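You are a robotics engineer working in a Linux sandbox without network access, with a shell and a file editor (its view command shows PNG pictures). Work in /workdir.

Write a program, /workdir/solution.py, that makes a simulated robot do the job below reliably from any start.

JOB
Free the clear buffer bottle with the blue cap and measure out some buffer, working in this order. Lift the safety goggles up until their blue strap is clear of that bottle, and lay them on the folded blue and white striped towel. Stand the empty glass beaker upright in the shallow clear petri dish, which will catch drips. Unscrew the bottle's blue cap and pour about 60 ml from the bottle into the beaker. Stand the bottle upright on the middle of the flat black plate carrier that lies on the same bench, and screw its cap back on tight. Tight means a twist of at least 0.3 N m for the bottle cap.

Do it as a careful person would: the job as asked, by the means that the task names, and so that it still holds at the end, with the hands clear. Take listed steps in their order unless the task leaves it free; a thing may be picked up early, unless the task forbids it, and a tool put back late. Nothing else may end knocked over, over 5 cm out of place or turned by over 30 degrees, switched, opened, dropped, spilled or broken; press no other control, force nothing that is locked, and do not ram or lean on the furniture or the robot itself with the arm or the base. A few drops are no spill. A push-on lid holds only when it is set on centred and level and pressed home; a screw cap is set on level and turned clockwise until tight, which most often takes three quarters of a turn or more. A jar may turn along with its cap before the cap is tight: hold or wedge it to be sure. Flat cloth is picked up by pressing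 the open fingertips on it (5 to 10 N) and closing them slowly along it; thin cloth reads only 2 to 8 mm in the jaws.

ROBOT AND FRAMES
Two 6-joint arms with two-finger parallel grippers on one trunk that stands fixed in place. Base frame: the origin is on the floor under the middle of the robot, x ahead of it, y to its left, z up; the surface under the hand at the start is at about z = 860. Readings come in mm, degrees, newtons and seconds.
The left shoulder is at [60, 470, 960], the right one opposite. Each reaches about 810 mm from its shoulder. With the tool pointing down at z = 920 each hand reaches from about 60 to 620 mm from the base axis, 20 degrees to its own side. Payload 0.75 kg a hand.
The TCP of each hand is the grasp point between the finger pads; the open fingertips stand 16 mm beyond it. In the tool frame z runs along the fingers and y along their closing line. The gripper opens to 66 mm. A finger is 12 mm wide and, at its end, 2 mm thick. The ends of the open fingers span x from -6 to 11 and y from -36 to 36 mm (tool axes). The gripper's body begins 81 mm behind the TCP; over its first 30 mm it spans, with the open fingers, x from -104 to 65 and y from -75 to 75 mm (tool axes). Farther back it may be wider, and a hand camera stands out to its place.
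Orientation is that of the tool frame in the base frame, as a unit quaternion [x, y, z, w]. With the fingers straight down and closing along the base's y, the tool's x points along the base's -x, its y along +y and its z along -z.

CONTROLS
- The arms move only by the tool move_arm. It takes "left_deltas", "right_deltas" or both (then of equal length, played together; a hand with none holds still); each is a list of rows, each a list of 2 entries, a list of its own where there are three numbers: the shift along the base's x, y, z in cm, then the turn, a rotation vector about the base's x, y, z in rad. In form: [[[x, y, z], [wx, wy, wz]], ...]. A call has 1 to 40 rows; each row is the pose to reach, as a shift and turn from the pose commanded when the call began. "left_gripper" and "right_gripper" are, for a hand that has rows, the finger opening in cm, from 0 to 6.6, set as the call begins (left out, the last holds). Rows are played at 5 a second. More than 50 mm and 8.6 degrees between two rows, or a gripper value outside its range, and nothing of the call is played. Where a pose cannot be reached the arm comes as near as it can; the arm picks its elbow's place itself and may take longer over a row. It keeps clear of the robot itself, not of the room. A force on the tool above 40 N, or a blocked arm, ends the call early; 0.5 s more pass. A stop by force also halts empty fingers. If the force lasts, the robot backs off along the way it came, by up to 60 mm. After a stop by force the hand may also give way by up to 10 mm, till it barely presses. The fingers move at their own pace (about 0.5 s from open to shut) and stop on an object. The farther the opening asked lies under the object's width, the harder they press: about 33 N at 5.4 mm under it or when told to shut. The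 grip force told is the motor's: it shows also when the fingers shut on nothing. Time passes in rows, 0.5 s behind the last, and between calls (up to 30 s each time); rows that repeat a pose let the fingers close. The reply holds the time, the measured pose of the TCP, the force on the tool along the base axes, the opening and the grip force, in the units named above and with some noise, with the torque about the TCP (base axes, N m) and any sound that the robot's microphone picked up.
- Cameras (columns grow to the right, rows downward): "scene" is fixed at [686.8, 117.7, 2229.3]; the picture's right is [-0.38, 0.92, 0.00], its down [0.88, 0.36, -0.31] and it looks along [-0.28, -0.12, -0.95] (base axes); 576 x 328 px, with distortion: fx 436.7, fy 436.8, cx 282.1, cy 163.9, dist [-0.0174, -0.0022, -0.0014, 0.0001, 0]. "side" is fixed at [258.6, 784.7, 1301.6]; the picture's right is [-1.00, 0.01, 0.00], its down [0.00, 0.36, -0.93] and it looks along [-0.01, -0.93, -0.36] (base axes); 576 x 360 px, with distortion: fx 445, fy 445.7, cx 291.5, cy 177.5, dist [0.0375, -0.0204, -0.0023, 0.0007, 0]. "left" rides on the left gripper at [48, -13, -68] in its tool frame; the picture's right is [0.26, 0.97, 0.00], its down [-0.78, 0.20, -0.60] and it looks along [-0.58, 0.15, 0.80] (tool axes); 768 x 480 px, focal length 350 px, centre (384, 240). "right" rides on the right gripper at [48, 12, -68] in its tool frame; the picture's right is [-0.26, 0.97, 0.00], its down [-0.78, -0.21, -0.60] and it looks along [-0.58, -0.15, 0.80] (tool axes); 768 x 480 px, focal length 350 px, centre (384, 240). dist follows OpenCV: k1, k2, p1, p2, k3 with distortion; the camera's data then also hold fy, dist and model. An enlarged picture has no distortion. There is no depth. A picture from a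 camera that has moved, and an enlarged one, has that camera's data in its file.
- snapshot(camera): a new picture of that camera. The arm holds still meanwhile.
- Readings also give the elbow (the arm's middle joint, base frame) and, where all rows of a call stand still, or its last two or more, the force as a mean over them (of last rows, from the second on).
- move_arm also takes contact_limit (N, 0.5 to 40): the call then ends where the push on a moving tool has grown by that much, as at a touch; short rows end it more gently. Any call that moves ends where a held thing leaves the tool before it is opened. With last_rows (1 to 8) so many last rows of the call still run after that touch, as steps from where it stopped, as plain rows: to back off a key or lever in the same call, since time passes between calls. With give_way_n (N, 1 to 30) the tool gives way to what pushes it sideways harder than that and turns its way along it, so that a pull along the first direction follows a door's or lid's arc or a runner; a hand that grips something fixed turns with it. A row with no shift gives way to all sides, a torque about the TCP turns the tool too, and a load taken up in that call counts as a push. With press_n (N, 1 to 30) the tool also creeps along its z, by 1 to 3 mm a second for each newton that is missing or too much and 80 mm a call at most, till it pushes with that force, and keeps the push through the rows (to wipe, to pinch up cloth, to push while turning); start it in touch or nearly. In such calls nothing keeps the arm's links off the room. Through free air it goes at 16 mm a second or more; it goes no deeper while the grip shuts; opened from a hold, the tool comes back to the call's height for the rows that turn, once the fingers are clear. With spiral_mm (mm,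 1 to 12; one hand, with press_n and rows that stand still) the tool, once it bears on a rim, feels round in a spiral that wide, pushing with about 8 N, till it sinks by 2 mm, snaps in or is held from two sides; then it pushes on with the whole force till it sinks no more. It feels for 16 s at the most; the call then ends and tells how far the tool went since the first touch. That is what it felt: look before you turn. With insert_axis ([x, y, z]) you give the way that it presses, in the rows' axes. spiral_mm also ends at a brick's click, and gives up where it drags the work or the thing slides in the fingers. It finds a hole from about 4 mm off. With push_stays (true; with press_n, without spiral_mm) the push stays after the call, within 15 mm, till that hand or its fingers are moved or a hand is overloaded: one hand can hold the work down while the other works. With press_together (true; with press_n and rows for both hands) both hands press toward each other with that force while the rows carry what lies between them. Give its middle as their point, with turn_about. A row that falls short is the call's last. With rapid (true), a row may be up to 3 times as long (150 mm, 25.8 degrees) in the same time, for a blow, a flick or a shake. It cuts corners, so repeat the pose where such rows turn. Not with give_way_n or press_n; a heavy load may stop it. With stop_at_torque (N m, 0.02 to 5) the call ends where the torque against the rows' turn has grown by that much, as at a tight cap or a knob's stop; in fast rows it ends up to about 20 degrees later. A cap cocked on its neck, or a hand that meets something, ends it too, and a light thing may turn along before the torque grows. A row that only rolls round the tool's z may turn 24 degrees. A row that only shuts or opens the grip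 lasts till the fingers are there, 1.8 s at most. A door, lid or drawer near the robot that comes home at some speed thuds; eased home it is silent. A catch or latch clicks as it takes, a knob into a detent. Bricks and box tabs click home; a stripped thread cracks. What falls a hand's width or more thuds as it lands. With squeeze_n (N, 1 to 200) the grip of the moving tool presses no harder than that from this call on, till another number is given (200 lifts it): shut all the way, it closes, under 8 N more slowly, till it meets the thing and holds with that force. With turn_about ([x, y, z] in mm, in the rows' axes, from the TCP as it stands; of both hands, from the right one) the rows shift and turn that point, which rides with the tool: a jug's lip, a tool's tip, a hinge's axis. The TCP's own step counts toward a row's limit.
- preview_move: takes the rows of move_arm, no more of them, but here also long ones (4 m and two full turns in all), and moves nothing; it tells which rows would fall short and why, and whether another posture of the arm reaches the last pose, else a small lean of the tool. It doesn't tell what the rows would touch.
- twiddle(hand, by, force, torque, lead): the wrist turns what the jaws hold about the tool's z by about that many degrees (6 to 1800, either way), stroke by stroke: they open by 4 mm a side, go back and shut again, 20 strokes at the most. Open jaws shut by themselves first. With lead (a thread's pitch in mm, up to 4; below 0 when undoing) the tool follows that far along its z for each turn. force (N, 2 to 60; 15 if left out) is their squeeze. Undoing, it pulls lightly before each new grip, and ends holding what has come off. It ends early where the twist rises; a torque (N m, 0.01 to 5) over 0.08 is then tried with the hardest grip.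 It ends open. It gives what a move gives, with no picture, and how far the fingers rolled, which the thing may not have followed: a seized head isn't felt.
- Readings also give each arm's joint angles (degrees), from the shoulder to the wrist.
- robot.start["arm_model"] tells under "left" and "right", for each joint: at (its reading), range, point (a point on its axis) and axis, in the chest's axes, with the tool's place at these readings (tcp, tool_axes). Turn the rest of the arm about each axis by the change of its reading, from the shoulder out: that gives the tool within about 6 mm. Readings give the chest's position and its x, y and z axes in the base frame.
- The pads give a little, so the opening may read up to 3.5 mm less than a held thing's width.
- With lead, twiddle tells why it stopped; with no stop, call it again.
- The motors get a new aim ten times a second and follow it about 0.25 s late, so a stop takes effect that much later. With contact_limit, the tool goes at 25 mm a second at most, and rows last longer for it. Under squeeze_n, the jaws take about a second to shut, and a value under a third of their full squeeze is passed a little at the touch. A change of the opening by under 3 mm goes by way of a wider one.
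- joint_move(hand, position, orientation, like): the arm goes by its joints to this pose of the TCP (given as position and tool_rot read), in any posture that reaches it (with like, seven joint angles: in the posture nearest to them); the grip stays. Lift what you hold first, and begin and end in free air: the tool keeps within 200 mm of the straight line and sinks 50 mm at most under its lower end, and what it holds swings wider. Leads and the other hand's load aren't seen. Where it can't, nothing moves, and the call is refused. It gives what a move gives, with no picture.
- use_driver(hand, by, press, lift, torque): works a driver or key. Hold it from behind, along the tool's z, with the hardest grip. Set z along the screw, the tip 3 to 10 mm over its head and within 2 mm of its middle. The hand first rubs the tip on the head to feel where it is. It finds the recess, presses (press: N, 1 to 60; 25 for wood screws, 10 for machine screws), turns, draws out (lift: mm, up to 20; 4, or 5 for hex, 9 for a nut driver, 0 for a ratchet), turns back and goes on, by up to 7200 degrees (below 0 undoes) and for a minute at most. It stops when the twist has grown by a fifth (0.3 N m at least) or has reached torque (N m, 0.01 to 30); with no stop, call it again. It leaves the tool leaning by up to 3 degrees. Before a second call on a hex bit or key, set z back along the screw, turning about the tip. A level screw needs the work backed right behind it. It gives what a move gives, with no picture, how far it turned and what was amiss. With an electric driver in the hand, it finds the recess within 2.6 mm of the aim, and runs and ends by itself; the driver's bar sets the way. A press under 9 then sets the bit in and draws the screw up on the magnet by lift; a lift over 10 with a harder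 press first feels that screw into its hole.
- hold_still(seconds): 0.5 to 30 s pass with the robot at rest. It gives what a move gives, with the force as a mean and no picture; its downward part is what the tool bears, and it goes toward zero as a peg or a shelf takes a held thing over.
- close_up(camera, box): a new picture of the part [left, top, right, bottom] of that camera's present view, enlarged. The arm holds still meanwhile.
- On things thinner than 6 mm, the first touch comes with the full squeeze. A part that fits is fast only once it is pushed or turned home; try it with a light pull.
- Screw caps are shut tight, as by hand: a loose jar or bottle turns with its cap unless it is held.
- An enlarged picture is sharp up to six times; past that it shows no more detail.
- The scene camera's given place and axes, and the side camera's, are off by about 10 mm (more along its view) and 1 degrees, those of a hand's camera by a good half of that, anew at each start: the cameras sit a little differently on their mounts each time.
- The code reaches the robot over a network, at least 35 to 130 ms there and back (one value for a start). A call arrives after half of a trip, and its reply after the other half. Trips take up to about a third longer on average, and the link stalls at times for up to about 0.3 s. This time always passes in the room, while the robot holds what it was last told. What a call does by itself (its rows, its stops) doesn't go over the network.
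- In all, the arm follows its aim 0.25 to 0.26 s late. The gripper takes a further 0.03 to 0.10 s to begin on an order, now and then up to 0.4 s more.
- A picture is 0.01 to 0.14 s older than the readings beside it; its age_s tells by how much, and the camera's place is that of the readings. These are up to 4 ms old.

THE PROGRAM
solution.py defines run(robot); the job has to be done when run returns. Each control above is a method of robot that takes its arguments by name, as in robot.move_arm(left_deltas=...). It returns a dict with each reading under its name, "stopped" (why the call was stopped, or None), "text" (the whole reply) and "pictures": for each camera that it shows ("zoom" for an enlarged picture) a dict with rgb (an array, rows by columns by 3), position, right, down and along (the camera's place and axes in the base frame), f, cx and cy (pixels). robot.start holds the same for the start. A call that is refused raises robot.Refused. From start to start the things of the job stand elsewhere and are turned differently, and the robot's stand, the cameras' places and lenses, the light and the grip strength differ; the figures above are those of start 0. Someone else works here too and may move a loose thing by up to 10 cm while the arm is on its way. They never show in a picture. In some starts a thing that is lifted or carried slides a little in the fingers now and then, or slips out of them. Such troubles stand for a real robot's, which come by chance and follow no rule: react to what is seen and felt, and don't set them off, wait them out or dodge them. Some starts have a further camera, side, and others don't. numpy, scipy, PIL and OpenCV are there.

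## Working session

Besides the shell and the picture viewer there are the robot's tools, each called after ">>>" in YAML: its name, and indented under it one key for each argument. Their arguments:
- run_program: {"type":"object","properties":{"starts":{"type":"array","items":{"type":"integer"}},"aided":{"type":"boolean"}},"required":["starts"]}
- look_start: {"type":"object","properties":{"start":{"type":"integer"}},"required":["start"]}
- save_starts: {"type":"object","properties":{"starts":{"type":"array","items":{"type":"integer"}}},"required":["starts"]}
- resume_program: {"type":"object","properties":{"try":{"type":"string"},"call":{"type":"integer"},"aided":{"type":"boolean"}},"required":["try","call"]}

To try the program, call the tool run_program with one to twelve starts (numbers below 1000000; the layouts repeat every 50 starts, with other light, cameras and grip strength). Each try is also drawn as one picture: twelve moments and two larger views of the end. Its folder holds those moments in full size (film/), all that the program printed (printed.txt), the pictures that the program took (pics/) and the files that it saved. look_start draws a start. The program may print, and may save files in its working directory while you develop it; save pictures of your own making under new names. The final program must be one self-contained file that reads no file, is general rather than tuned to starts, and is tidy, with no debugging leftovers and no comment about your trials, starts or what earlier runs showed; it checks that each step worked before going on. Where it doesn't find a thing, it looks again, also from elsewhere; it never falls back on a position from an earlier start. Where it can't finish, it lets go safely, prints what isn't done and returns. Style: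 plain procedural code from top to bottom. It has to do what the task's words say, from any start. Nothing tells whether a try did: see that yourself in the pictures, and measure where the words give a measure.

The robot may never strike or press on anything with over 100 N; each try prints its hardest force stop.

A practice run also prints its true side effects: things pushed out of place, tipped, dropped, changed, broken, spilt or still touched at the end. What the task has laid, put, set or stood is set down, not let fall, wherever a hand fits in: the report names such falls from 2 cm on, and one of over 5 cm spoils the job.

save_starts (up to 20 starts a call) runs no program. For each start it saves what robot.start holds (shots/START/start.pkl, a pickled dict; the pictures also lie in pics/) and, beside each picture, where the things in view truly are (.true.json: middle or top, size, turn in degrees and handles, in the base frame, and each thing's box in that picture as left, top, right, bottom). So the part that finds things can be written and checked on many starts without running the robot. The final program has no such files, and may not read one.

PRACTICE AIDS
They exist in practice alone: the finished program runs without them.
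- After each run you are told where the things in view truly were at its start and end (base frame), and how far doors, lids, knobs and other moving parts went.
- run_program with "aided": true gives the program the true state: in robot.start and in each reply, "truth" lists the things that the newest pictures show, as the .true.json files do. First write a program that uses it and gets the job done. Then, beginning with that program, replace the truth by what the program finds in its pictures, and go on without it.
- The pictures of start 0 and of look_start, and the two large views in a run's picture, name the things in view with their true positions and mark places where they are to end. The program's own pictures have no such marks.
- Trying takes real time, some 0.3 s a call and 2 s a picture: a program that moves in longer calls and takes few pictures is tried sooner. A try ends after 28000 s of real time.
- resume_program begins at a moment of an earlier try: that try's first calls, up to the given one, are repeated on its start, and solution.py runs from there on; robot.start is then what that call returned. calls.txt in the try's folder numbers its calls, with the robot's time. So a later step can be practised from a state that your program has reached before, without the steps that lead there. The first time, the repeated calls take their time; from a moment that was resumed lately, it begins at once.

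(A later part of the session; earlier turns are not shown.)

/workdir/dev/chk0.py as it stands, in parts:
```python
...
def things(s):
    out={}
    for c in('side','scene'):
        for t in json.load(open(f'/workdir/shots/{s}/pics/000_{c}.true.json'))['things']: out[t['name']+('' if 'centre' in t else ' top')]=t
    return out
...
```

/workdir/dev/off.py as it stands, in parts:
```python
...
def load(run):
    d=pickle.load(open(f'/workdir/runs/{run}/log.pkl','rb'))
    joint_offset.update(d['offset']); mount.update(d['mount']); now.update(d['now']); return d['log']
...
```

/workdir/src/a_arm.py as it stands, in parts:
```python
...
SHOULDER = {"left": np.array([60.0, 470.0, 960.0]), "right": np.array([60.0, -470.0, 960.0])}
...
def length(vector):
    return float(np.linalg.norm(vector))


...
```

```bash
cd /workdir && cat dev/exp3.py dev/exp4.py dev/exp6.py dev/exp8.py dev/exp12.py; cat dev/mont.py dev/plot.py
```

```text
def run(robot):
    begin(robot); keep('start',robot.start)
    views=[]
    jgo('right',(np.array([300,-470,1160.]),tool(0,0)))
    for hand,s in(('left',1),('right',-1)):
        for p,a,b,c in SURVEY:
            pose=(np.array(p,float)*[1,s,1],tool(a*s,b,c*s))
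            jgo(hand,pose,[0,0,90,0,90,0],rest=2); DEBUG(hand,np.degrees(joints(hand)).round(),miss(hand,pose))
            views.append(snapshot(hand))
        jgo(hand,(np.array([150,s*650,1160.]),tool(s*60,0)),[0,0,90,0,90,0])
    for y in(-250,0,250): views.append(close_up('scene',np.array([440,y,BENCH]),220))
    keep('views',[dict(v) for v in views])
    t=_time.time(); print(calibrate(views),_time.time()-t)
    save()
def run(robot):
    restore(robot,'006_start2'); fixside(robot)
    h='right'; P=(np.array([400,-60,1020.]),tool(45,38))
    jgo(h,(np.array([350,-250,1100.]),tool(30,20)))
    jgo(h,P,rest=0); DEBUG('arr',err(h,P),st(h))
    for k in range(4): call('hold_still',seconds=.5); DEBUG('hold',err(h,P),st(h))
    for ax in range(3):
        for d in(1,1,1,1,1,1,-1,-1,-1,-1,-1,-1):
            a=pose_of(h); v=[0,0,0]; v[ax]=d/10
            call('move_arm',right_deltas=[[v,[0,0,0]]]); DEBUG('step',ax,d,err(h,a),now[h+'_force'])
    for k in range(5): slide(h,P); DEBUG('corr',err(h,P))
    R=tool(45,38); tip=np.array([375+46,50-62,870.]); G=(tip-R@[4,0,16],R)
    grip(h,30)
    DEBUG(fine(h,shifted(G,-70*R[:,2])))
    keep('pre',snapshot(h))
    DEBUG(fine(h,G),st(h)); keep('at',snapshot(h))
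    grip(h,0,rows=6); DEBUG(st(h)); peek('side',[375,50,930],160,'safety goggles')
    slide(h,shifted(G,30*UP),step=10); DEBUG(st(h)); peek('side',[375,50,930],160,'safety goggles')
    slide(h,shifted(G,175*UP),step=15); DEBUG(st(h),err(h,shifted(G,175*UP))); peek('side',[375,50,1020],160,'safety goggles','buffer bottle')
    keep('held',snapshot(h))
    rel=G[0]-[365,50,860]
    T=(np.array([285,-250,878.])+rel,R)
    jgo(h,shifted(T,160*UP)); slide(h,shifted(T,20*UP)); peek('side',[285,-250,930],160,'safety goggles')
    DEBUG(slide(h,T,step=5),err(h,T),st(h)); peek('side',[285,-250,930],160,'safety goggles')
    grip(h,30); slide(h,shifted(T,100*UP)); peek('side',[285,-250,930],160,'safety goggles')
    jgo(h,(np.array([300,-470,1160.]),tool(0,0)))
    save()
def run(robot):
    restore(robot,'007_start2'); fixside(robot)
    h='left'; B=np.array([375,50,860.]); R=tool(-53,80)
    P=(B+[0,0,75]+level(-53)*15,R)
    grip(h,66,rows=2)
    jgo(h,shifted(P,200*UP-60*level(-53)),[0,0,90,0,-30,0]); DEBUG('arr',err(h,shifted(P,200*UP-60*level(-53))),np.degrees(joints(h)))
    DEBUG(fine(h,shifted(P,65*UP-70*level(-53))))
    keep('pre',snapshot(h))
    DEBUG(fine(h,shifted(P,65*UP)),st(h))
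    keep('pre',snapshot(h)); peek('side',[375,50,950],100,'buffer bottle')
    for dz in(45,30,15,0):
        slide(h,shifted(P,dz*UP),step=6); DEBUG(dz,err(h,shifted(P,dz*UP)),st(h))
    keep('pre',snapshot(h)); peek('side',[375,50,950],100,'buffer bottle')
    grip(h,0,rows=6); DEBUG(err(h,P),st(h)); peek('side',[375,50,950],100,'buffer bottle'); peek('scene',[375,50,950],80)
    DEBUG(fine(h,shifted(P,40*UP),step=8),st(h)); peek('side',[375,50,980],100,'buffer bottle'); keep('held',snapshot(h))
    DEBUG(now['last']['text'])
    save()
def rel():
    b,c=truth(now['last'],'buffer bottle'),truth(now['last'],'bottle cap')
    return 'cap-b',np.array(c['centre'])-b['centre'],(c['yaw']-b['yaw'])%360,'tilt',b['tilt'],c['tilt'],'b',b['centre'],b['yaw']
def run(robot):
    restore(robot,'009_start2'); fixside(robot)
    g='right'; Q=pose_of(g); Q=(Q[0],tool(60,0,150))
    def T(a,dz=0): return shifted(turned(Q,Q[0],UP*np.radians(a)),UP*(a/90+dz))
    for a in[30,90,150,180,210,240,270,300,320]:
        slide(g,T(a,1),turn=7); DEBUG(a,err(g,T(a)),st(g),rel())
        if a>=150:
            slide(g,T(a,6),step=2); DEBUG('   pull',err(g,T(a)),st(g),rel())
            slide(g,T(a,1),step=2)
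    slide(g,T(320,25),step=4); DEBUG(err(g,T(320)),st(g),rel()); peek('side',[300,-50,1010],50,'buffer bottle','bottle cap'); keep('held',snapshot(g))
    save()
def run(robot):
    restore(robot,'012_start2'); fixside(robot)
    g='right'; h='left'
    slide(g,shifted(pose_of(g),25*UP)); jgo(g,(np.array([300,-400,1160.]),tool(20,0,-160)))
    b=np.array(truth(now['last'],'buffer bottle')['centre']); B=(at(b,860),rot_z(np.radians(-65))); hold=compose(inverse(B),pose_of(h)); DEBUG(hold,rel())
    K=np.array([293,249,955.])
    def pose(hd,s,tilt,up):
        R=rot(level(hd)*np.radians(-s*tilt))@rot_z(np.radians(hd)); side=level(hd+90*s)
        lip=K-15*side+up*UP
        return compose((lip-R@[0,s*18.5,148],R),hold)
    def way(hd,s):
        P=[shifted(pose_of(h),40*UP)]; R0=pose(hd,s,0,95)
        P+=[(at(P[0][0],R0[0][2]),P[0][1]),R0]+[pose(hd,s,t,np.interp(t,[0,60,70],[95,32,25])) for t in range(5,90,5)]
        ps=[]; a=pose_of(h)
        for p in P: ps+=between(a,p,20,4); a=p
        return track(h,ps,joints(h))
    best=[]
    for hd in range(-130,60,10):
        for s in(1,-1):
            w=way(hd,s)
            if w: best.append((min(min(joint_room(h,q),abs(np.degrees(q[4]))) for q in w),hd,s))
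    DEBUG(sorted(best)[::-1][:6]); _,hd,s=max(best)
    R0=pose(hd,s,0,95); slide(h,(at(pose_of(h)[0],R0[0][2]),pose_of(h)[1])); slide(h,R0); DEBUG(err(h,R0),np.degrees(joints(h)))
    peek('side',K,130,'buffer bottle','lab beaker')
    for t in(20,40,55,60,64,67,70,72,74,76,78,80):
        P=pose(hd,s,t,np.interp(t,[0,60,70],[95,32,25])); slide(h,P,turn=2); r=call('hold_still',seconds=3)
        DEBUG(t,err(h,P),st(h),[x for x in r['truth'] if x['name'] in('buffer bottle','lab beaker')],[l for l in r['text'].split('\n') if not l.startswith(('left','right','chest','time'))])
        if t>=60: peek('side',K,90)
    keep('hand',snapshot(h)); peek('scene',K,90)
    for t in(60,30,0): slide(h,pose(hd,s,t,np.interp(t,[0,60,70],[95,32,25])))
    peek('side',K,130,'buffer bottle','lab beaker')
    save()
import sys,cv2,numpy as np
def montage(files,out,cols=3,scale=1.0,labels=None):
    ims=[cv2.imread(f) if isinstance(f,str) else f for f in files]
    h=max(i.shape[0] for i in ims); w=max(i.shape[1] for i in ims)
    rows=(len(ims)+cols-1)//cols
    M=np.zeros((rows*h,cols*w,3),np.uint8)
    for k,i in enumerate(ims):
        i=i.copy()
        if labels is not None: cv2.putText(i,str(labels[k]),(5,18),0,0.6,(0,255,255),2)
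        M[k//cols*h:k//cols*h+i.shape[0],k%cols*w:k%cols*w+i.shape[1]]=i
    if scale!=1: M=cv2.resize(M,None,fx=scale,fy=scale,interpolation=cv2.INTER_AREA if scale<1 else cv2.INTER_CUBIC)
    cv2.imwrite(out,M)
if __name__=='__main__':
    out=sys.argv[1]; cols=int(sys.argv[2]); sc=float(sys.argv[3]); fs=sys.argv[4:]
    montage(fs,out,cols,sc,[f.split('/')[-3]+'/'+f.split('/')[-1][:-4] if f.count('/')>=2 else f for f in fs])
import numpy as np, cv2
def plot(series,w=700,h=170,title='',ylim=None):
    "series: list of (x,y,colour,kind)"
    im=np.full((h,w,3),255,np.uint8)
    X=np.concatenate([np.asarray(s[0],float) for s in series]);Y=np.concatenate([np.asarray(s[1],float) for s in series])
    x0,x1=X.min(),X.max()+1e-9; y0,y1=ylim or (np.nanmin(Y),np.nanmax(Y)+1e-9)
    f=lambda x,y:(int(45+(x-x0)/(x1-x0)*(w-55)),int(h-18-(y-y0)/(y1-y0)*(h-30)))
    def ticks(a,b):
        s=10**np.floor(np.log10((b-a)/2)); s*= 1 if (b-a)/s<7 else 2 if (b-a)/s<14 else 5
        return np.arange(np.ceil(a/s),np.floor(b/s)+1)*s
    for t in ticks(y0,y1): cv2.line(im,f(x0,t),f(x1,t),(220,220,220)); cv2.putText(im,'%g'%round(t,4),(2,f(x0,t)[1]+4),0,.35,(0,0,0))
    for t in ticks(x0,x1): cv2.line(im,f(t,y0),f(t,y1),(230,230,230)); cv2.putText(im,'%g'%round(t,4),(f(t,y0)[0]-8,h-4),0,.35,(0,0,0))
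    for x,y,c,k in series:
        P=[f(a,b) for a,b in zip(x,y) if np.isfinite(b)]
        if k=='-': cv2.polylines(im,[np.array(P,np.int32)],False,c,1,cv2.LINE_AA)
        else:
            for p in P: cv2.circle(im,p,k,c,-1,cv2.LINE_AA)
    cv2.putText(im,title,(50,12),0,.4,(0,0,0))
    return im
```

View /workdir/start0/pics/000_scene.png

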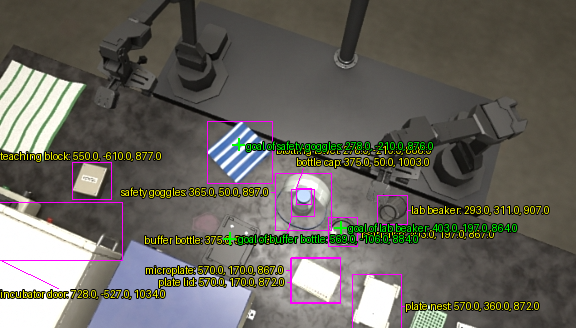

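View /workdir/start0/pics/000_side.png

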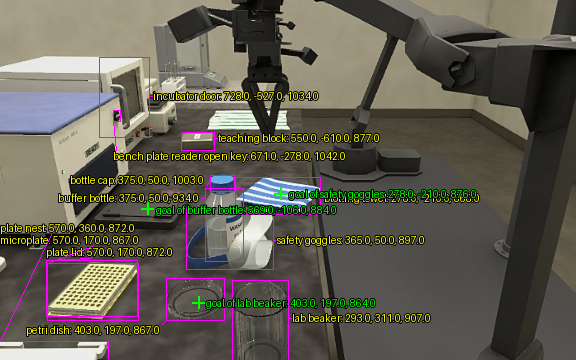

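```bash
cd /workdir && cat > dev/lay.py <<'E'
from dev.chk0 import *
for s in range(40):
    T=things(s)
    if s==0:
        for k,v in T.items(): print(k,{a:b for a,b in v.items() if a not in('box','name')})
    def g(n):
        t=T.get(n) or T.get(n+' top')
        if not t: return '%16s'%'-'
        c=t.get('centre') or t.get('top') or t.get('middle'); return '%4d %4d %4d |'%(c[0],c[1],t.get('yaw',0))
    c=T['bench carrier top']; c=np.array(c.get('top') or c.get('middle'))
    print('%2d'%s,*[g(n) for n in('buffer bottle','safety goggles','blotting towel','lab beaker','petri dish','bench carrier','microplate','plate nest','bench plate reader open key')],int(length((c-SHOULDER['left'])[:2])),int(length((c-SHOULDER['right'])[:2])))
E
python3 -m dev.lay
```

```text
safety goggles {'centre': [365.0, 50.0, 897.0], 'size': [164.0, 159.0, 76.0], 'yaw': -90.0, 'tilt': 1, 'foot_top_z': [859.0, 936.0]}
blotting towel top {'top': [278.0, -210.0, 876.0], 'size': [150.0, 156.0], 'yaw': 66.0}
lab beaker {'centre': [293.0, 311.0, 907.0], 'size': [75.0, 71.0, 95.0], 'yaw': 79.0, 'tilt': 0, 'foot_top_z': [860.0, 955.0]}
petri dish top {'top': [403.0, 197.0, 864.0], 'size': [61.0, 61.0], 'yaw': 78.0}
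buffer bottle {'centre': [375.0, 50.0, 934.0], 'size': [66.0, 66.0, 148.0], 'yaw': -90.0, 'tilt': 0, 'foot_top_z': [860.0, 1008.0]}
bench carrier top {'top': [569.0, -106.0, 884.0], 'size': [89.0, 131.0], 'yaw': -94.0}
bottle cap {'centre': [375.0, 50.0, 1003.0], 'size': [42.0, 42.0, 16.0], 'yaw': -90.0, 'tilt': 0, 'foot_top_z': [995.0, 1011.0]}
petri dish {'centre': [403.0, 197.0, 867.0], 'size': [88.0, 88.0, 14.0], 'yaw': 78.0, 'tilt': 0, 'foot_top_z': [860.0, 874.0]}
blotting towel {'centre': [278.0, -210.0, 868.0], 'size': [158.0, 164.0, 17.0], 'yaw': 66.0, 'tilt': 0, 'foot_top_z': [860.0, 877.0]}
teaching block {'centre': [550.0, -610.0, 877.0], 'size': [86.0, 100.0, 34.0], 'yaw': -82.0, 'tilt': 0, 'foot_top_z': [860.0, 894.0]}
plate lid {'centre': [570.0, 170.0, 872.0], 'size': [86.0, 128.0, 9.0], 'yaw': -6.0, 'tilt': 0, 'foot_top_z': [867.0, 876.0]}
microplate {'centre': [570.0, 170.0, 867.0], 'size': [86.0, 128.0, 14.0], 'yaw': -6.0, 'tilt': 0, 'foot_top_z': [860.0, 874.0]}
plate nest {'centre': [570.0, 360.0, 872.0], 'size': [104.0, 146.0, 24.0], 'yaw': -90.0, 'tilt': 0, 'foot_top_z': [860.0, 884.0]}
bench plate reader open key {'centre': [671.0, -278.0, 1042.0], 'handles': [[668.0, -278.0, 1042.0]], 'moves': 'slides', 'axis': [1.0, 0.0, 0.0], 'now': -0.0, 'shut_open': [0.0, 3.0]}
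incubator door {'centre': [728.0, -527.0, 1034.0], 'handles': [[688.0, -395.0, 1035.0]], 'moves': 'turns', 'axis': [0.0, 0.0, 1.0], 'pivot': [720.0, -680.0, 860.0], 'now': 0.0, 'shut_open': [0.0, 115.0]}
 0  375   50  -90 |  365   50  -90 |  278 -210   66 |  293  311   79 |  403  197   78 |  569 -106  -94 |  570  170   -6 |  570  360  -90 |  671 -278    0 | 768 625
 1  375  100  -90 |  365  100  -90 |  309 -239 -144 |  286  252  100 |  423  307  -27 |  586   -4  -87 |  570  220   -6 |                -                - 708 702
 2  375   50  -90 |  365   50  -90 |  285 -250 -109 |  292  248 -101 |  429  298   71 |  555  -46  -68 |  570  170   -6 |  570  360  -90 |  671 -278    0 | 715 651
 3  425  100  -90 |  415  100  -90 |  331 -142  -63 |  336  398   91 |  465  401  111 |  575  -98 -157 |  620  220   -6 |  620  410  -90 |                - 766 635
 4  475   50  -90 |  465   50  -90 |  422 -187  -13 |  401  260 -168 |  533  255   11 |  628 -216 -109 |                -                -                - 890 622
 5  375   50  -90 |  365   50  -90 |  343 -152   87 |  263  245  165 |  384  271  120 |  597 -204    3 |  570  170   -6 |  570  360  -90 |                - 861 599
 6  375   50  -90 |  365   50  -90 |  282 -201  -76 |  323  333   80 |  407  211   55 |  582  -52  122 |  570  170   -6 |  570  360  -90 |  671 -278    0 | 738 668
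 7  375   50  -90 |  365   50  -90 |  273 -268   20 |  303  319 -168 |  457  217 -170 |  512 -244  153 |  570  170   -6 |  570  360  -90 |                - 845 505
 8  375   50  -90 |  365   50  -90 |  333 -191  -12 |  343  349   89 |  446  233   89 |  570 -138   90 |  570  170   -6 |  570  360  -90 |  671 -278    0 | 793 608
 9  425    0  -90 |  415    0  -90 |  375 -200  -90 |  324  280 -136 |  477  162   45 |  553 -239   -3 |  620  120   -6 |  620  310  -90 |                - 863 544
10  375  -50  -90 |  365  -50  -90 |  299 -309  -92 |  296  232   20 |  414  167  168 |  572 -246  111 |  570   70   -6 |  570  260  -90 |                - 880 558
11  375   50  -90 |  365   50  -90 |  273 -197  108 |  240  218  -49 |  404  237  151 |  567  -35  -89 |  570  170   -6 |  570  360  -90 |  671 -278    0 | 715 668
12  375  -50  -90 |  365  -50  -90 |  318 -363  162 |  397  233   11 |  447  107  -12 |  527 -115    8 |  570   70   -6 |  570  260  -90 |                - 748 586
13  425   50  -90 |  415   50  -90 |  333 -186  145 |  311  289   98 |  461  241 -103 |  597 -203  -66 |  620  170   -6 |                -                - 860 599
14  375    0  -90 |  365    0  -90 |  302 -199  -12 |  248  211   -8 |  384  286  -80 |  530 -221   57 |  570  120   -6 |                -                - 835 531
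15  425    0  -90 |  415    0  -90 |  340 -245 -163 |  345  154   59 |  435  300  -98 |  590 -176 -164 |                -                -                - 835 606
16  375   50  -90 |  365   50  -90 |  318 -215  -54 |  236  312 -111 |  432  335   86 |  522 -247   10 |  570  170   -6 |  570  360  -90 |  671 -278    0 | 852 513
17  375    0  -90 |  365    0  -90 |  287 -191    9 |  259  258  166 |  408  209    7 |  563 -108  -65 |  570  120   -6 |                -                - 766 619
18  375   50  -90 |  365   50  -90 |  281 -234   96 |  329  368  140 |  418  245   14 |  539 -132  104 |  570  170   -6 |  570  360  -90 |                - 769 586
19  375   50  -90 |  365   50  -90 |  323 -230    2 |  282  295  141 |  410  216  -95 |  535 -173 -147 |  570  170   -6 |                -  671 -278    0 | 799 560
20  425   50  -90 |  415   50  -90 |  366 -236 -174 |  400  357   81 |  443  209 -130 |  616 -125 -123 |  620  170   -6 |                -                - 814 654
21  425    0  -90 |  415    0  -90 |  338 -222 -157 |  313  203 -155 |  466  233   36 |  571 -264  102 |                -                -                - 894 550
22  425 -100  -90 |  415 -100  -90 |  366 -398   55 |  343  169   93 |  485  106   -3 |  595 -315  151 |                -                -                - 949 557
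23  375   50  -90 |  365   50  -90 |  264 -213  174 |  282  317  -71 |  426  291  180 |  578  -49   79 |  570  170   -6 |  570  360  -90 |  671 -278    0 | 733 667
24  375   50  -90 |  365   50  -90 |  282 -234  159 |  269  278   79 |  421  289   24 |  504 -145 -173 |  570  170   -6 |  570  360  -90 |  671 -278    0 | 758 550
25  375   50  -90 |  365   50  -90 |  268 -263  -89 |  276  284   -6 |  430  290 -174 |  571 -228  -51 |  570  170   -6 |  570  360  -90 |  671 -278    0 | 865 565
26  425 -100  -90 |  415 -100  -90 |  327 -295 -101 |  326  121  -48 |  433  203  -90 |  610 -209 -130 |                -                -                - 873 608
27  375  100  -90 |  365  100  -90 |  322 -241 -162 |  299  345   60 |  422  357  -74 |  555 -161  143 |  570  220   -6 |                -                - 801 583
28  475  -50  -90 |  465  -50  -90 |  402 -336  -63 |  384  196   21 |  522  148  -44 |  640 -276  109 |                -                -                - 944 611
29  375  100  -90 |  365  100  -90 |  295  -85   88 |  322  380 -108 |  447  277  115 |  550 -178  129 |  570  220   -6 |                -                - 812 570
30  425    0  -90 |  415    0  -90 |  314 -297  179 |  280  214  180 |  470  286  -25 |  628  -75  -67 |                -                -                - 787 691
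31  375    0  -90 |  365    0  -90 |  288 -245  -31 |  305  218   95 |  444  160   33 |  550 -191  104 |  570  120   -6 |  570  310  -90 |                - 822 563
32  375   50  -90 |  365   50  -90 |  306 -267 -149 |  277  241  137 |  399  258   67 |  535  -99   17 |  570  170   -6 |  570  360  -90 |  671 -278    0 | 741 602
33  375   50  -90 |  365   50  -90 |  282 -188  -54 |  370  315  122 |  421  206  -90 |  564 -118  -81 |  570  170   -6 |  570  360  -90 |  671 -278    0 | 774 614
34  375   50  -90 |  365   50  -90 |  344 -229  -33 |  256  246  -50 |  447  208 -157 |  571  -17 -147 |  570  170   -6 |  570  360  -90 |  671 -278    0 | 705 682
35  475  -50  -90 |  465  -50  -90 |  404 -312 -140 |  388   94   -5 |  511  107   31 |  653 -260 -129 |                -                -                - 940 629
36  425  100  -90 |  415  100  -90 |  390 -105   92 |  326  297   22 |  477  345   -3 |  599 -155  -19 |                -                -                - 825 624
37  375  -50  -90 |  365  -50  -90 |  299 -285    3 |  254  224  -77 |  411  125  127 |  562 -310   -1 |  570   70   -6 |  570  260  -90 |  671 -378    0 | 927 526
38  375  100  -90 |  365  100  -90 |  327 -160  111 |  229  365  100 |  329  248    1 |  569  -69  -69 |  570  220   -6 |  570  410  -90 |                - 741 647
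39  375    0  -90 |  365    0  -90 |  275 -263  -16 |  239  316  149 |  405  272  179 |  529 -138 -180 |  570  120   -6 |  570  310  -90 |  671 -328    0 | 767 574
```

```bash
cd /workdir && df -h . | tail -1 && cat > dev/cams.py <<'E'
from dev.chk0 import *
for s in range(40):
    st=pickle.load(open(f'shots/{s}/start.pkl','rb')); p=st['pictures']['scene']
    print(s,np.array(p['position']).round(),np.array(p['along']).round(2),p['rgb'].shape,round(p['f']),'side' in st['pictures'],np.round(st['left_position']),np.round(st['right_position']))
E
python3 -m dev.cams; cat runs/012_start2/debug.txt | cut -c1-260
```

```text
/dev/vda        252G  1.8G   80G   3% /
0 [ 687.  118. 2229.] [-0.28 -0.12 -0.95] (328, 576, 3) 437 True [ 278.  220. 1162.] [ 301. -470. 1158.]
1 [ 192. -363. 1879.] [ 0.09  0.36 -0.93] (328, 576, 3) 409 True [ 272.  227. 1163.] [ 300. -470. 1159.]
2 [ 585. -110. 1914.] [-0.28 -0.   -0.96] (328, 576, 3) 375 True [ 271.  229. 1162.] [ 300. -470. 1158.]
3 [ 668. -108. 1943.] [-0.33  0.06 -0.94] (328, 576, 3) 378 True [ 294.  299. 1162.] [ 300. -470. 1158.]
4 [ 530.  -58. 1919.] [-0.13 -0.02 -0.99] (328, 576, 3) 437 True [ 307.  178. 1162.] [ 300. -470. 1158.]
5 [ 570. -128. 1916.] [-0.25  0.12 -0.96] (328, 576, 3) 302 True [ 278.  220. 1162.] [ 279.  -80. 1160.]
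6 [ 437.   81. 2283.] [-0.09 -0.02 -1.  ] (328, 576, 3) 437 True [ 275.  223. 1162.] [ 300. -470. 1159.]
7 [ 588.   69. 1902.] [-0.31 -0.08 -0.95] (328, 576, 3) 437 True [ 285.  211. 1162.] [ 279.  -82. 1161.]
8 [ 664. -150. 1875.] [-0.36  0.08 -0.93] (328, 576, 3) 352 True [ 296.  196. 1162.] [ 301. -470. 1158.]
9 [ 574.  128. 1899.] [-0.25 -0.14 -0.96] (328, 576, 3) 437 True [ 302.  185. 1162.] [ 273.  -99. 1161.]
10 [ 666.    1. 2237.] [-0.26 -0.03 -0.97] (328, 576, 3) 437 True [ 271.  104. 1161.] [ 266. -116. 1161.]
11 [ 241. -398. 1865.] [ 0.05  0.41 -0.91] (328, 576, 3) 410 True [ 292.  202. 1163.] [ 301. -470. 1159.]
12 [ 457. -152. 1902.] [-0.1   0.1  -0.99] (328, 576, 3) 378 True [ 267.  114. 1162.] [ 259. -131. 1161.]
13 [ 571. -184. 1916.] [-0.26  0.08 -0.96] (328, 576, 3) 310 True [ 287.  208. 1162.] [ 301. -470. 1158.]
14 [ 415.  245. 1927.] [-0.13 -0.24 -0.96] (328, 576, 3) 410 True [ 265.  119. 1161.] [ 276.  -88. 1161.]
15 [ 484.  264. 1858.] [-0.05 -0.25 -0.97] (328, 576, 3) 387 True [ 261.  128. 1161.] [ 272. -100. 1162.]
16 [ 422.  256. 1910.] [-0.16 -0.23 -0.96] (328, 576, 3) 349 True [ 291.  202. 1162.] [ 300. -470. 1158.]
17 [ 377.  344. 2206.] [-0.07 -0.23 -0.97] (328, 576, 3) 437 True [ 257.  136. 1162.] [ 274.  -95. 1161.]
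18 [ 642. -173. 1894.] [-0.35  0.11 -0.93] (328, 576, 3) 350 True [ 294.  198. 1162.] [ 301. -470. 1159.]
19 [ 568.  -67. 1898.] [-0.28 -0.02 -0.96] (328, 576, 3) 402 True [ 255.  139. 1162.] [ 300. -470. 1158.]
20 [ 604.  203. 1902.] [-0.28 -0.18 -0.94] (328, 576, 3) 437 True [ 291.  203. 1162.] [ 300. -470. 1158.]
21 [ 565.  164. 1902.] [-0.22 -0.2  -0.96] (328, 576, 3) 437 True [ 270.  109. 1161.] [ 267. -113. 1162.]
22 [ 581.  132. 1895.] [-0.16 -0.26 -0.95] (328, 576, 3) 437 True [ 276.   90. 1161.] [ 255. -138. 1162.]
23 [ 495. -154. 1922.] [-0.21  0.19 -0.96] (328, 576, 3) 337 True [ 267.  234. 1162.] [ 300. -470. 1158.]
24 [ 413. -180. 1936.] [-0.13  0.21 -0.97] (328, 576, 3) 350 True [ 270.  229. 1163.] [ 300. -470. 1158.]
25 [ 440.  196. 2267.] [-0.09 -0.14 -0.99] (328, 576, 3) 437 True [ 310.  172. 1162.] [ 301. -470. 1158.]
26 [ 451. -149. 1901.] [-0.11  0.1  -0.99] (328, 576, 3) 304 True [ 274.   96. 1161.] [ 262. -125. 1162.]
27 [ 691.  -28. 1904.] [-0.36 -0.02 -0.93] (328, 576, 3) 419 True [ 279.  218. 1162.] [ 301. -470. 1158.]
28 [ 513. -369. 1883.] [-0.09  0.31 -0.95] (328, 576, 3) 312 True [ 273.   98. 1161.] [ 255. -139. 1162.]
29 [ 646. -178. 1901.] [-0.34  0.11 -0.93] (328, 576, 3) 335 True [ 274.  226. 1162.] [ 300. -470. 1158.]
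30 [ 472. -402. 2246.] [-0.07  0.28 -0.96] (328, 576, 3) 437 True [ 256.  136. 1162.] [ 300. -470. 1158.]
31 [ 557. -231. 1838.] [-0.27  0.21 -0.94] (328, 576, 3) 298 True [ 302.  184. 1163.] [ 270. -105. 1162.]
32 [ 565.  -19. 1888.] [-0.29 -0.02 -0.96] (328, 576, 3) 401 True [ 280.  217. 1163.] [ 301. -470. 1158.]
33 [ 619. -112. 1887.] [-0.3   0.04 -0.95] (328, 576, 3) 378 True [ 307.  178. 1162.] [ 301. -470. 1158.]
34 [ 277.    0. 1926.] [ 0.05 -0.01 -1.  ] (328, 576, 3) 299 True [ 307.  178. 1162.] [ 300. -470. 1158.]
35 [ 584. -194. 1883.] [-0.19  0.1  -0.98] (328, 576, 3) 301 True [ 269.  109. 1162.] [ 258. -134. 1162.]
36 [ 671. -329. 2251.] [-0.2   0.27 -0.94] (328, 576, 3) 437 True [ 279.  219. 1163.] [ 300. -470. 1158.]
37 [ 491. -102. 1952.] [-0.2   0.06 -0.98] (328, 576, 3) 314 True [ 274.   98. 1161.] [ 305. -181. 1162.]
38 [ 330. -103. 1964.] [-0.02  0.2  -0.98] (328, 576, 3) 355 True [ 282.  310. 1163.] [ 300. -470. 1158.]
39 [ 276. -116. 1945.] [-0.    0.12 -0.99] (328, 576, 3) 359 True [ 282.  215. 1163.] [ 300. -470. 1158.]
[198] 30 [ 0.  -1.6  1.8  0.3  1.4 -0.3] ('gap', 40.4, 33.0, 'F', [-6.1, -9.7, -21.1], 'T', [0.37, -0.36, -0.1]) ('cap-b', array([ 1.,  2., 69.]), 30.0, 'tilt', 2, 2, 'b', [298.0, -45.0, 937.0], -104.0)
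[200] 90 [-0.5 -2.4  5.5  0.3  3.   0.4] ('gap', 40.4, 32.8, 'F', [-13.5, -20.9, -22.7], 'T', [0.25, -0.44, -0.11]) ('cap-b', array([ 1.,  0., 70.]), 90.0, 'tilt', 0, 0, 'b', [295.0, -47.0, 941.0], -104.0)
[203] 150 [-0.3 -1.   5.6  0.   2.9 -0.1] ('gap', 40.4, 33.3, 'F', [-7.4, -11.7, -14.0], 'T', [-0.1, -0.05, -0.08]) ('cap-b', array([ 2., -2., 71.]), 150.0, 'tilt', 2, 2, 'b', [296.0, -47.0, 941.0], -104.0)
[204]    pull [ 0.   1.8  2.9 -0.5  0.7  0.3] ('gap', 40.4, 33.4, 'F', [9.8, 15.1, 1.3], 'T', [-0.26, 0.71, 0.01]) ('cap-b', array([ 0.,  0., 71.]), 150.0, 'tilt', 1, 1, 'b', [299.0, -46.0, 938.0], -104.0)
[207] 180 [-2.   1.5 -0.3  0.7  1.1  0. ] ('gap', 40.4, 32.8, 'F', [5.2, 15.2, -4.4], 'T', [0.43, -0.44, -0.13]) ('cap-b', array([ 1., -1., 71.]), 180.0, 'tilt', 1, 1, 'b', [297.0, -46.0, 935.0], -104.0)
[208]    pull [-2.6  1.   5.8  0.3  0.7  0.2] ('gap', 40.4, 33.2, 'F', [-14.0, -18.4, -24.4], 'T', [0.69, -0.07, 0.03]) ('cap-b', array([ 1., -1., 71.]), 180.0, 'tilt', 1, 1, 'b', [297.0, -47.0, 941.0], -104.0)
[211] 210 [-1.3  0.8 -0.2  0.6  0.7  0.3] ('gap', 40.4, 33.3, 'F', [3.1, 19.3, 2.9], 'T', [-0.5, 0.15, -0.06]) ('cap-b', array([ 2., -2., 72.]), 210.0, 'tilt', 2, 2, 'b', [299.0, -45.0, 935.0], -104.0)
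[213]    pull [-1.2  0.6  1.2  0.1  0.6  0.3] ('gap', 40.4, 33.2, 'F', [-15.0, -17.6, -17.5], 'T', [0.76, 0.02, 0.11]) ('cap-b', array([ 2., -2., 72.]), 210.0, 'tilt', 2, 2, 'b', [299.0, -46.0, 936.0], -104.0)
[216] 240 [ 0.5  0.4  0.3  0.5  1.1 -0.1] ('gap', 40.4, 33.0, 'F', [6.5, 24.0, -1.7], 'T', [-0.09, -0.13, -0.09]) ('cap-b', array([ 3., -2., 72.]), 239.0, 'tilt', 3, 3, 'b', [301.0, -45.0, 935.0], -103.0)
[217]    pull [0.4 0.  2.8 0.3 0.4 0. ] ('gap', 40.4, 32.8, 'F', [-7.9, -5.2, -21.8], 'T', [0.9, -0.04, -0.06]) ('cap-b', array([ 3., -2., 72.]), 239.0, 'tilt', 3, 3, 'b', [301.0, -45.0, 938.0], -103.0)
[220] 270 [ 1.1 -0.8  1.8  0.9  0.5 -0.1] ('gap', 40.4, 33.4, 'F', [6.4, 17.8, -5.2], 'T', [0.38, -0.21, -0.1]) ('cap-b', array([ 4., -2., 72.]), 269.0, 'tilt', 3, 3, 'b', [302.0, -44.0, 937.0], -103.0)
[221]    pull [-0.1 -0.8  3.9  0.1  0.7  0.1] ('gap', 40.4, 33.3, 'F', [-12.3, -16.6, -16.5], 'T', [1.07, 0.09, 0.01]) ('cap-b', array([ 3., -1., 73.]), 269.0, 'tilt', 3, 3, 'b', [301.0, -45.0, 938.0], -103.0)
[224] 300 [ 2.  -2.7  6.2  1.2  0.5  0. ] ('gap', 40.4, 33.4, 'F', [6.2, 14.7, 3.0], 'T', [-0.33, 0.13, -0.06]) ('cap-b', array([ 5., -1., 79.]), 299.0, 'tilt', 2, 3, 'b', [301.0, -44.0, 935.0], -103.0)
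[225]    pull [ 1.8 -2.1  8.   0.  -0.3 -0.2] ('gap', 40.4, 32.5, 'F', [-13.0, -21.3, -8.0], 'T', [0.35, -0.08, 0.06]) ('cap-b', array([ 5., -1., 81.]), 299.0, 'tilt', 2, 2, 'b', [301.0, -44.0, 935.0], -103.0)
[228] 320 [ 1.1 -0.  -0.5  0.1  0.3 -4.1] ('gap', 39.8, 30.9, 'F', [-0.6, 2.2, -0.6], 'T', [-0.31, 0.22, -1.09]) ('cap-b', array([ 2.,  1., 72.]), 303.0, 'tilt', 2, 2, 'b', [301.0, -44.0, 935.0], -103.0)
[230]    pull [ 1.   1.2  9.5  0.3 -0.2  4.1] ('gap', 39.8, 30.8, 'F', [4.3, 8.4, -1.0], 'T', [-0.17, 0.04, -0.03]) ('cap-b', array([ 3.,  2., 83.]), 310.0, 'tilt', 1, 1, 'b', [300.0, -44.0, 934.0], -103.0)
[233] [ 0.2  0.2 13.3 -1.3  0.7  0.1] ('gap', 39.8, 30.6, 'F', [-11.2, -19.3, -9.7], 'T', [0.41, -0.21, -0.07]) ('cap-b', array([ 2.,  1., 87.]), 307.0, 'tilt', 1, 3, 'b', [300.0, -44.0, 934.0], -104.0)
[233]   peek 1 [('buffer bottle', [300.0, -44.0, 934.0], -104.0, 1, [860.0, 1009.0]), ('bottle cap', [302.0, -43.0, 1021.0], -157.0, 3, [1012.0, 1030.0])]
```

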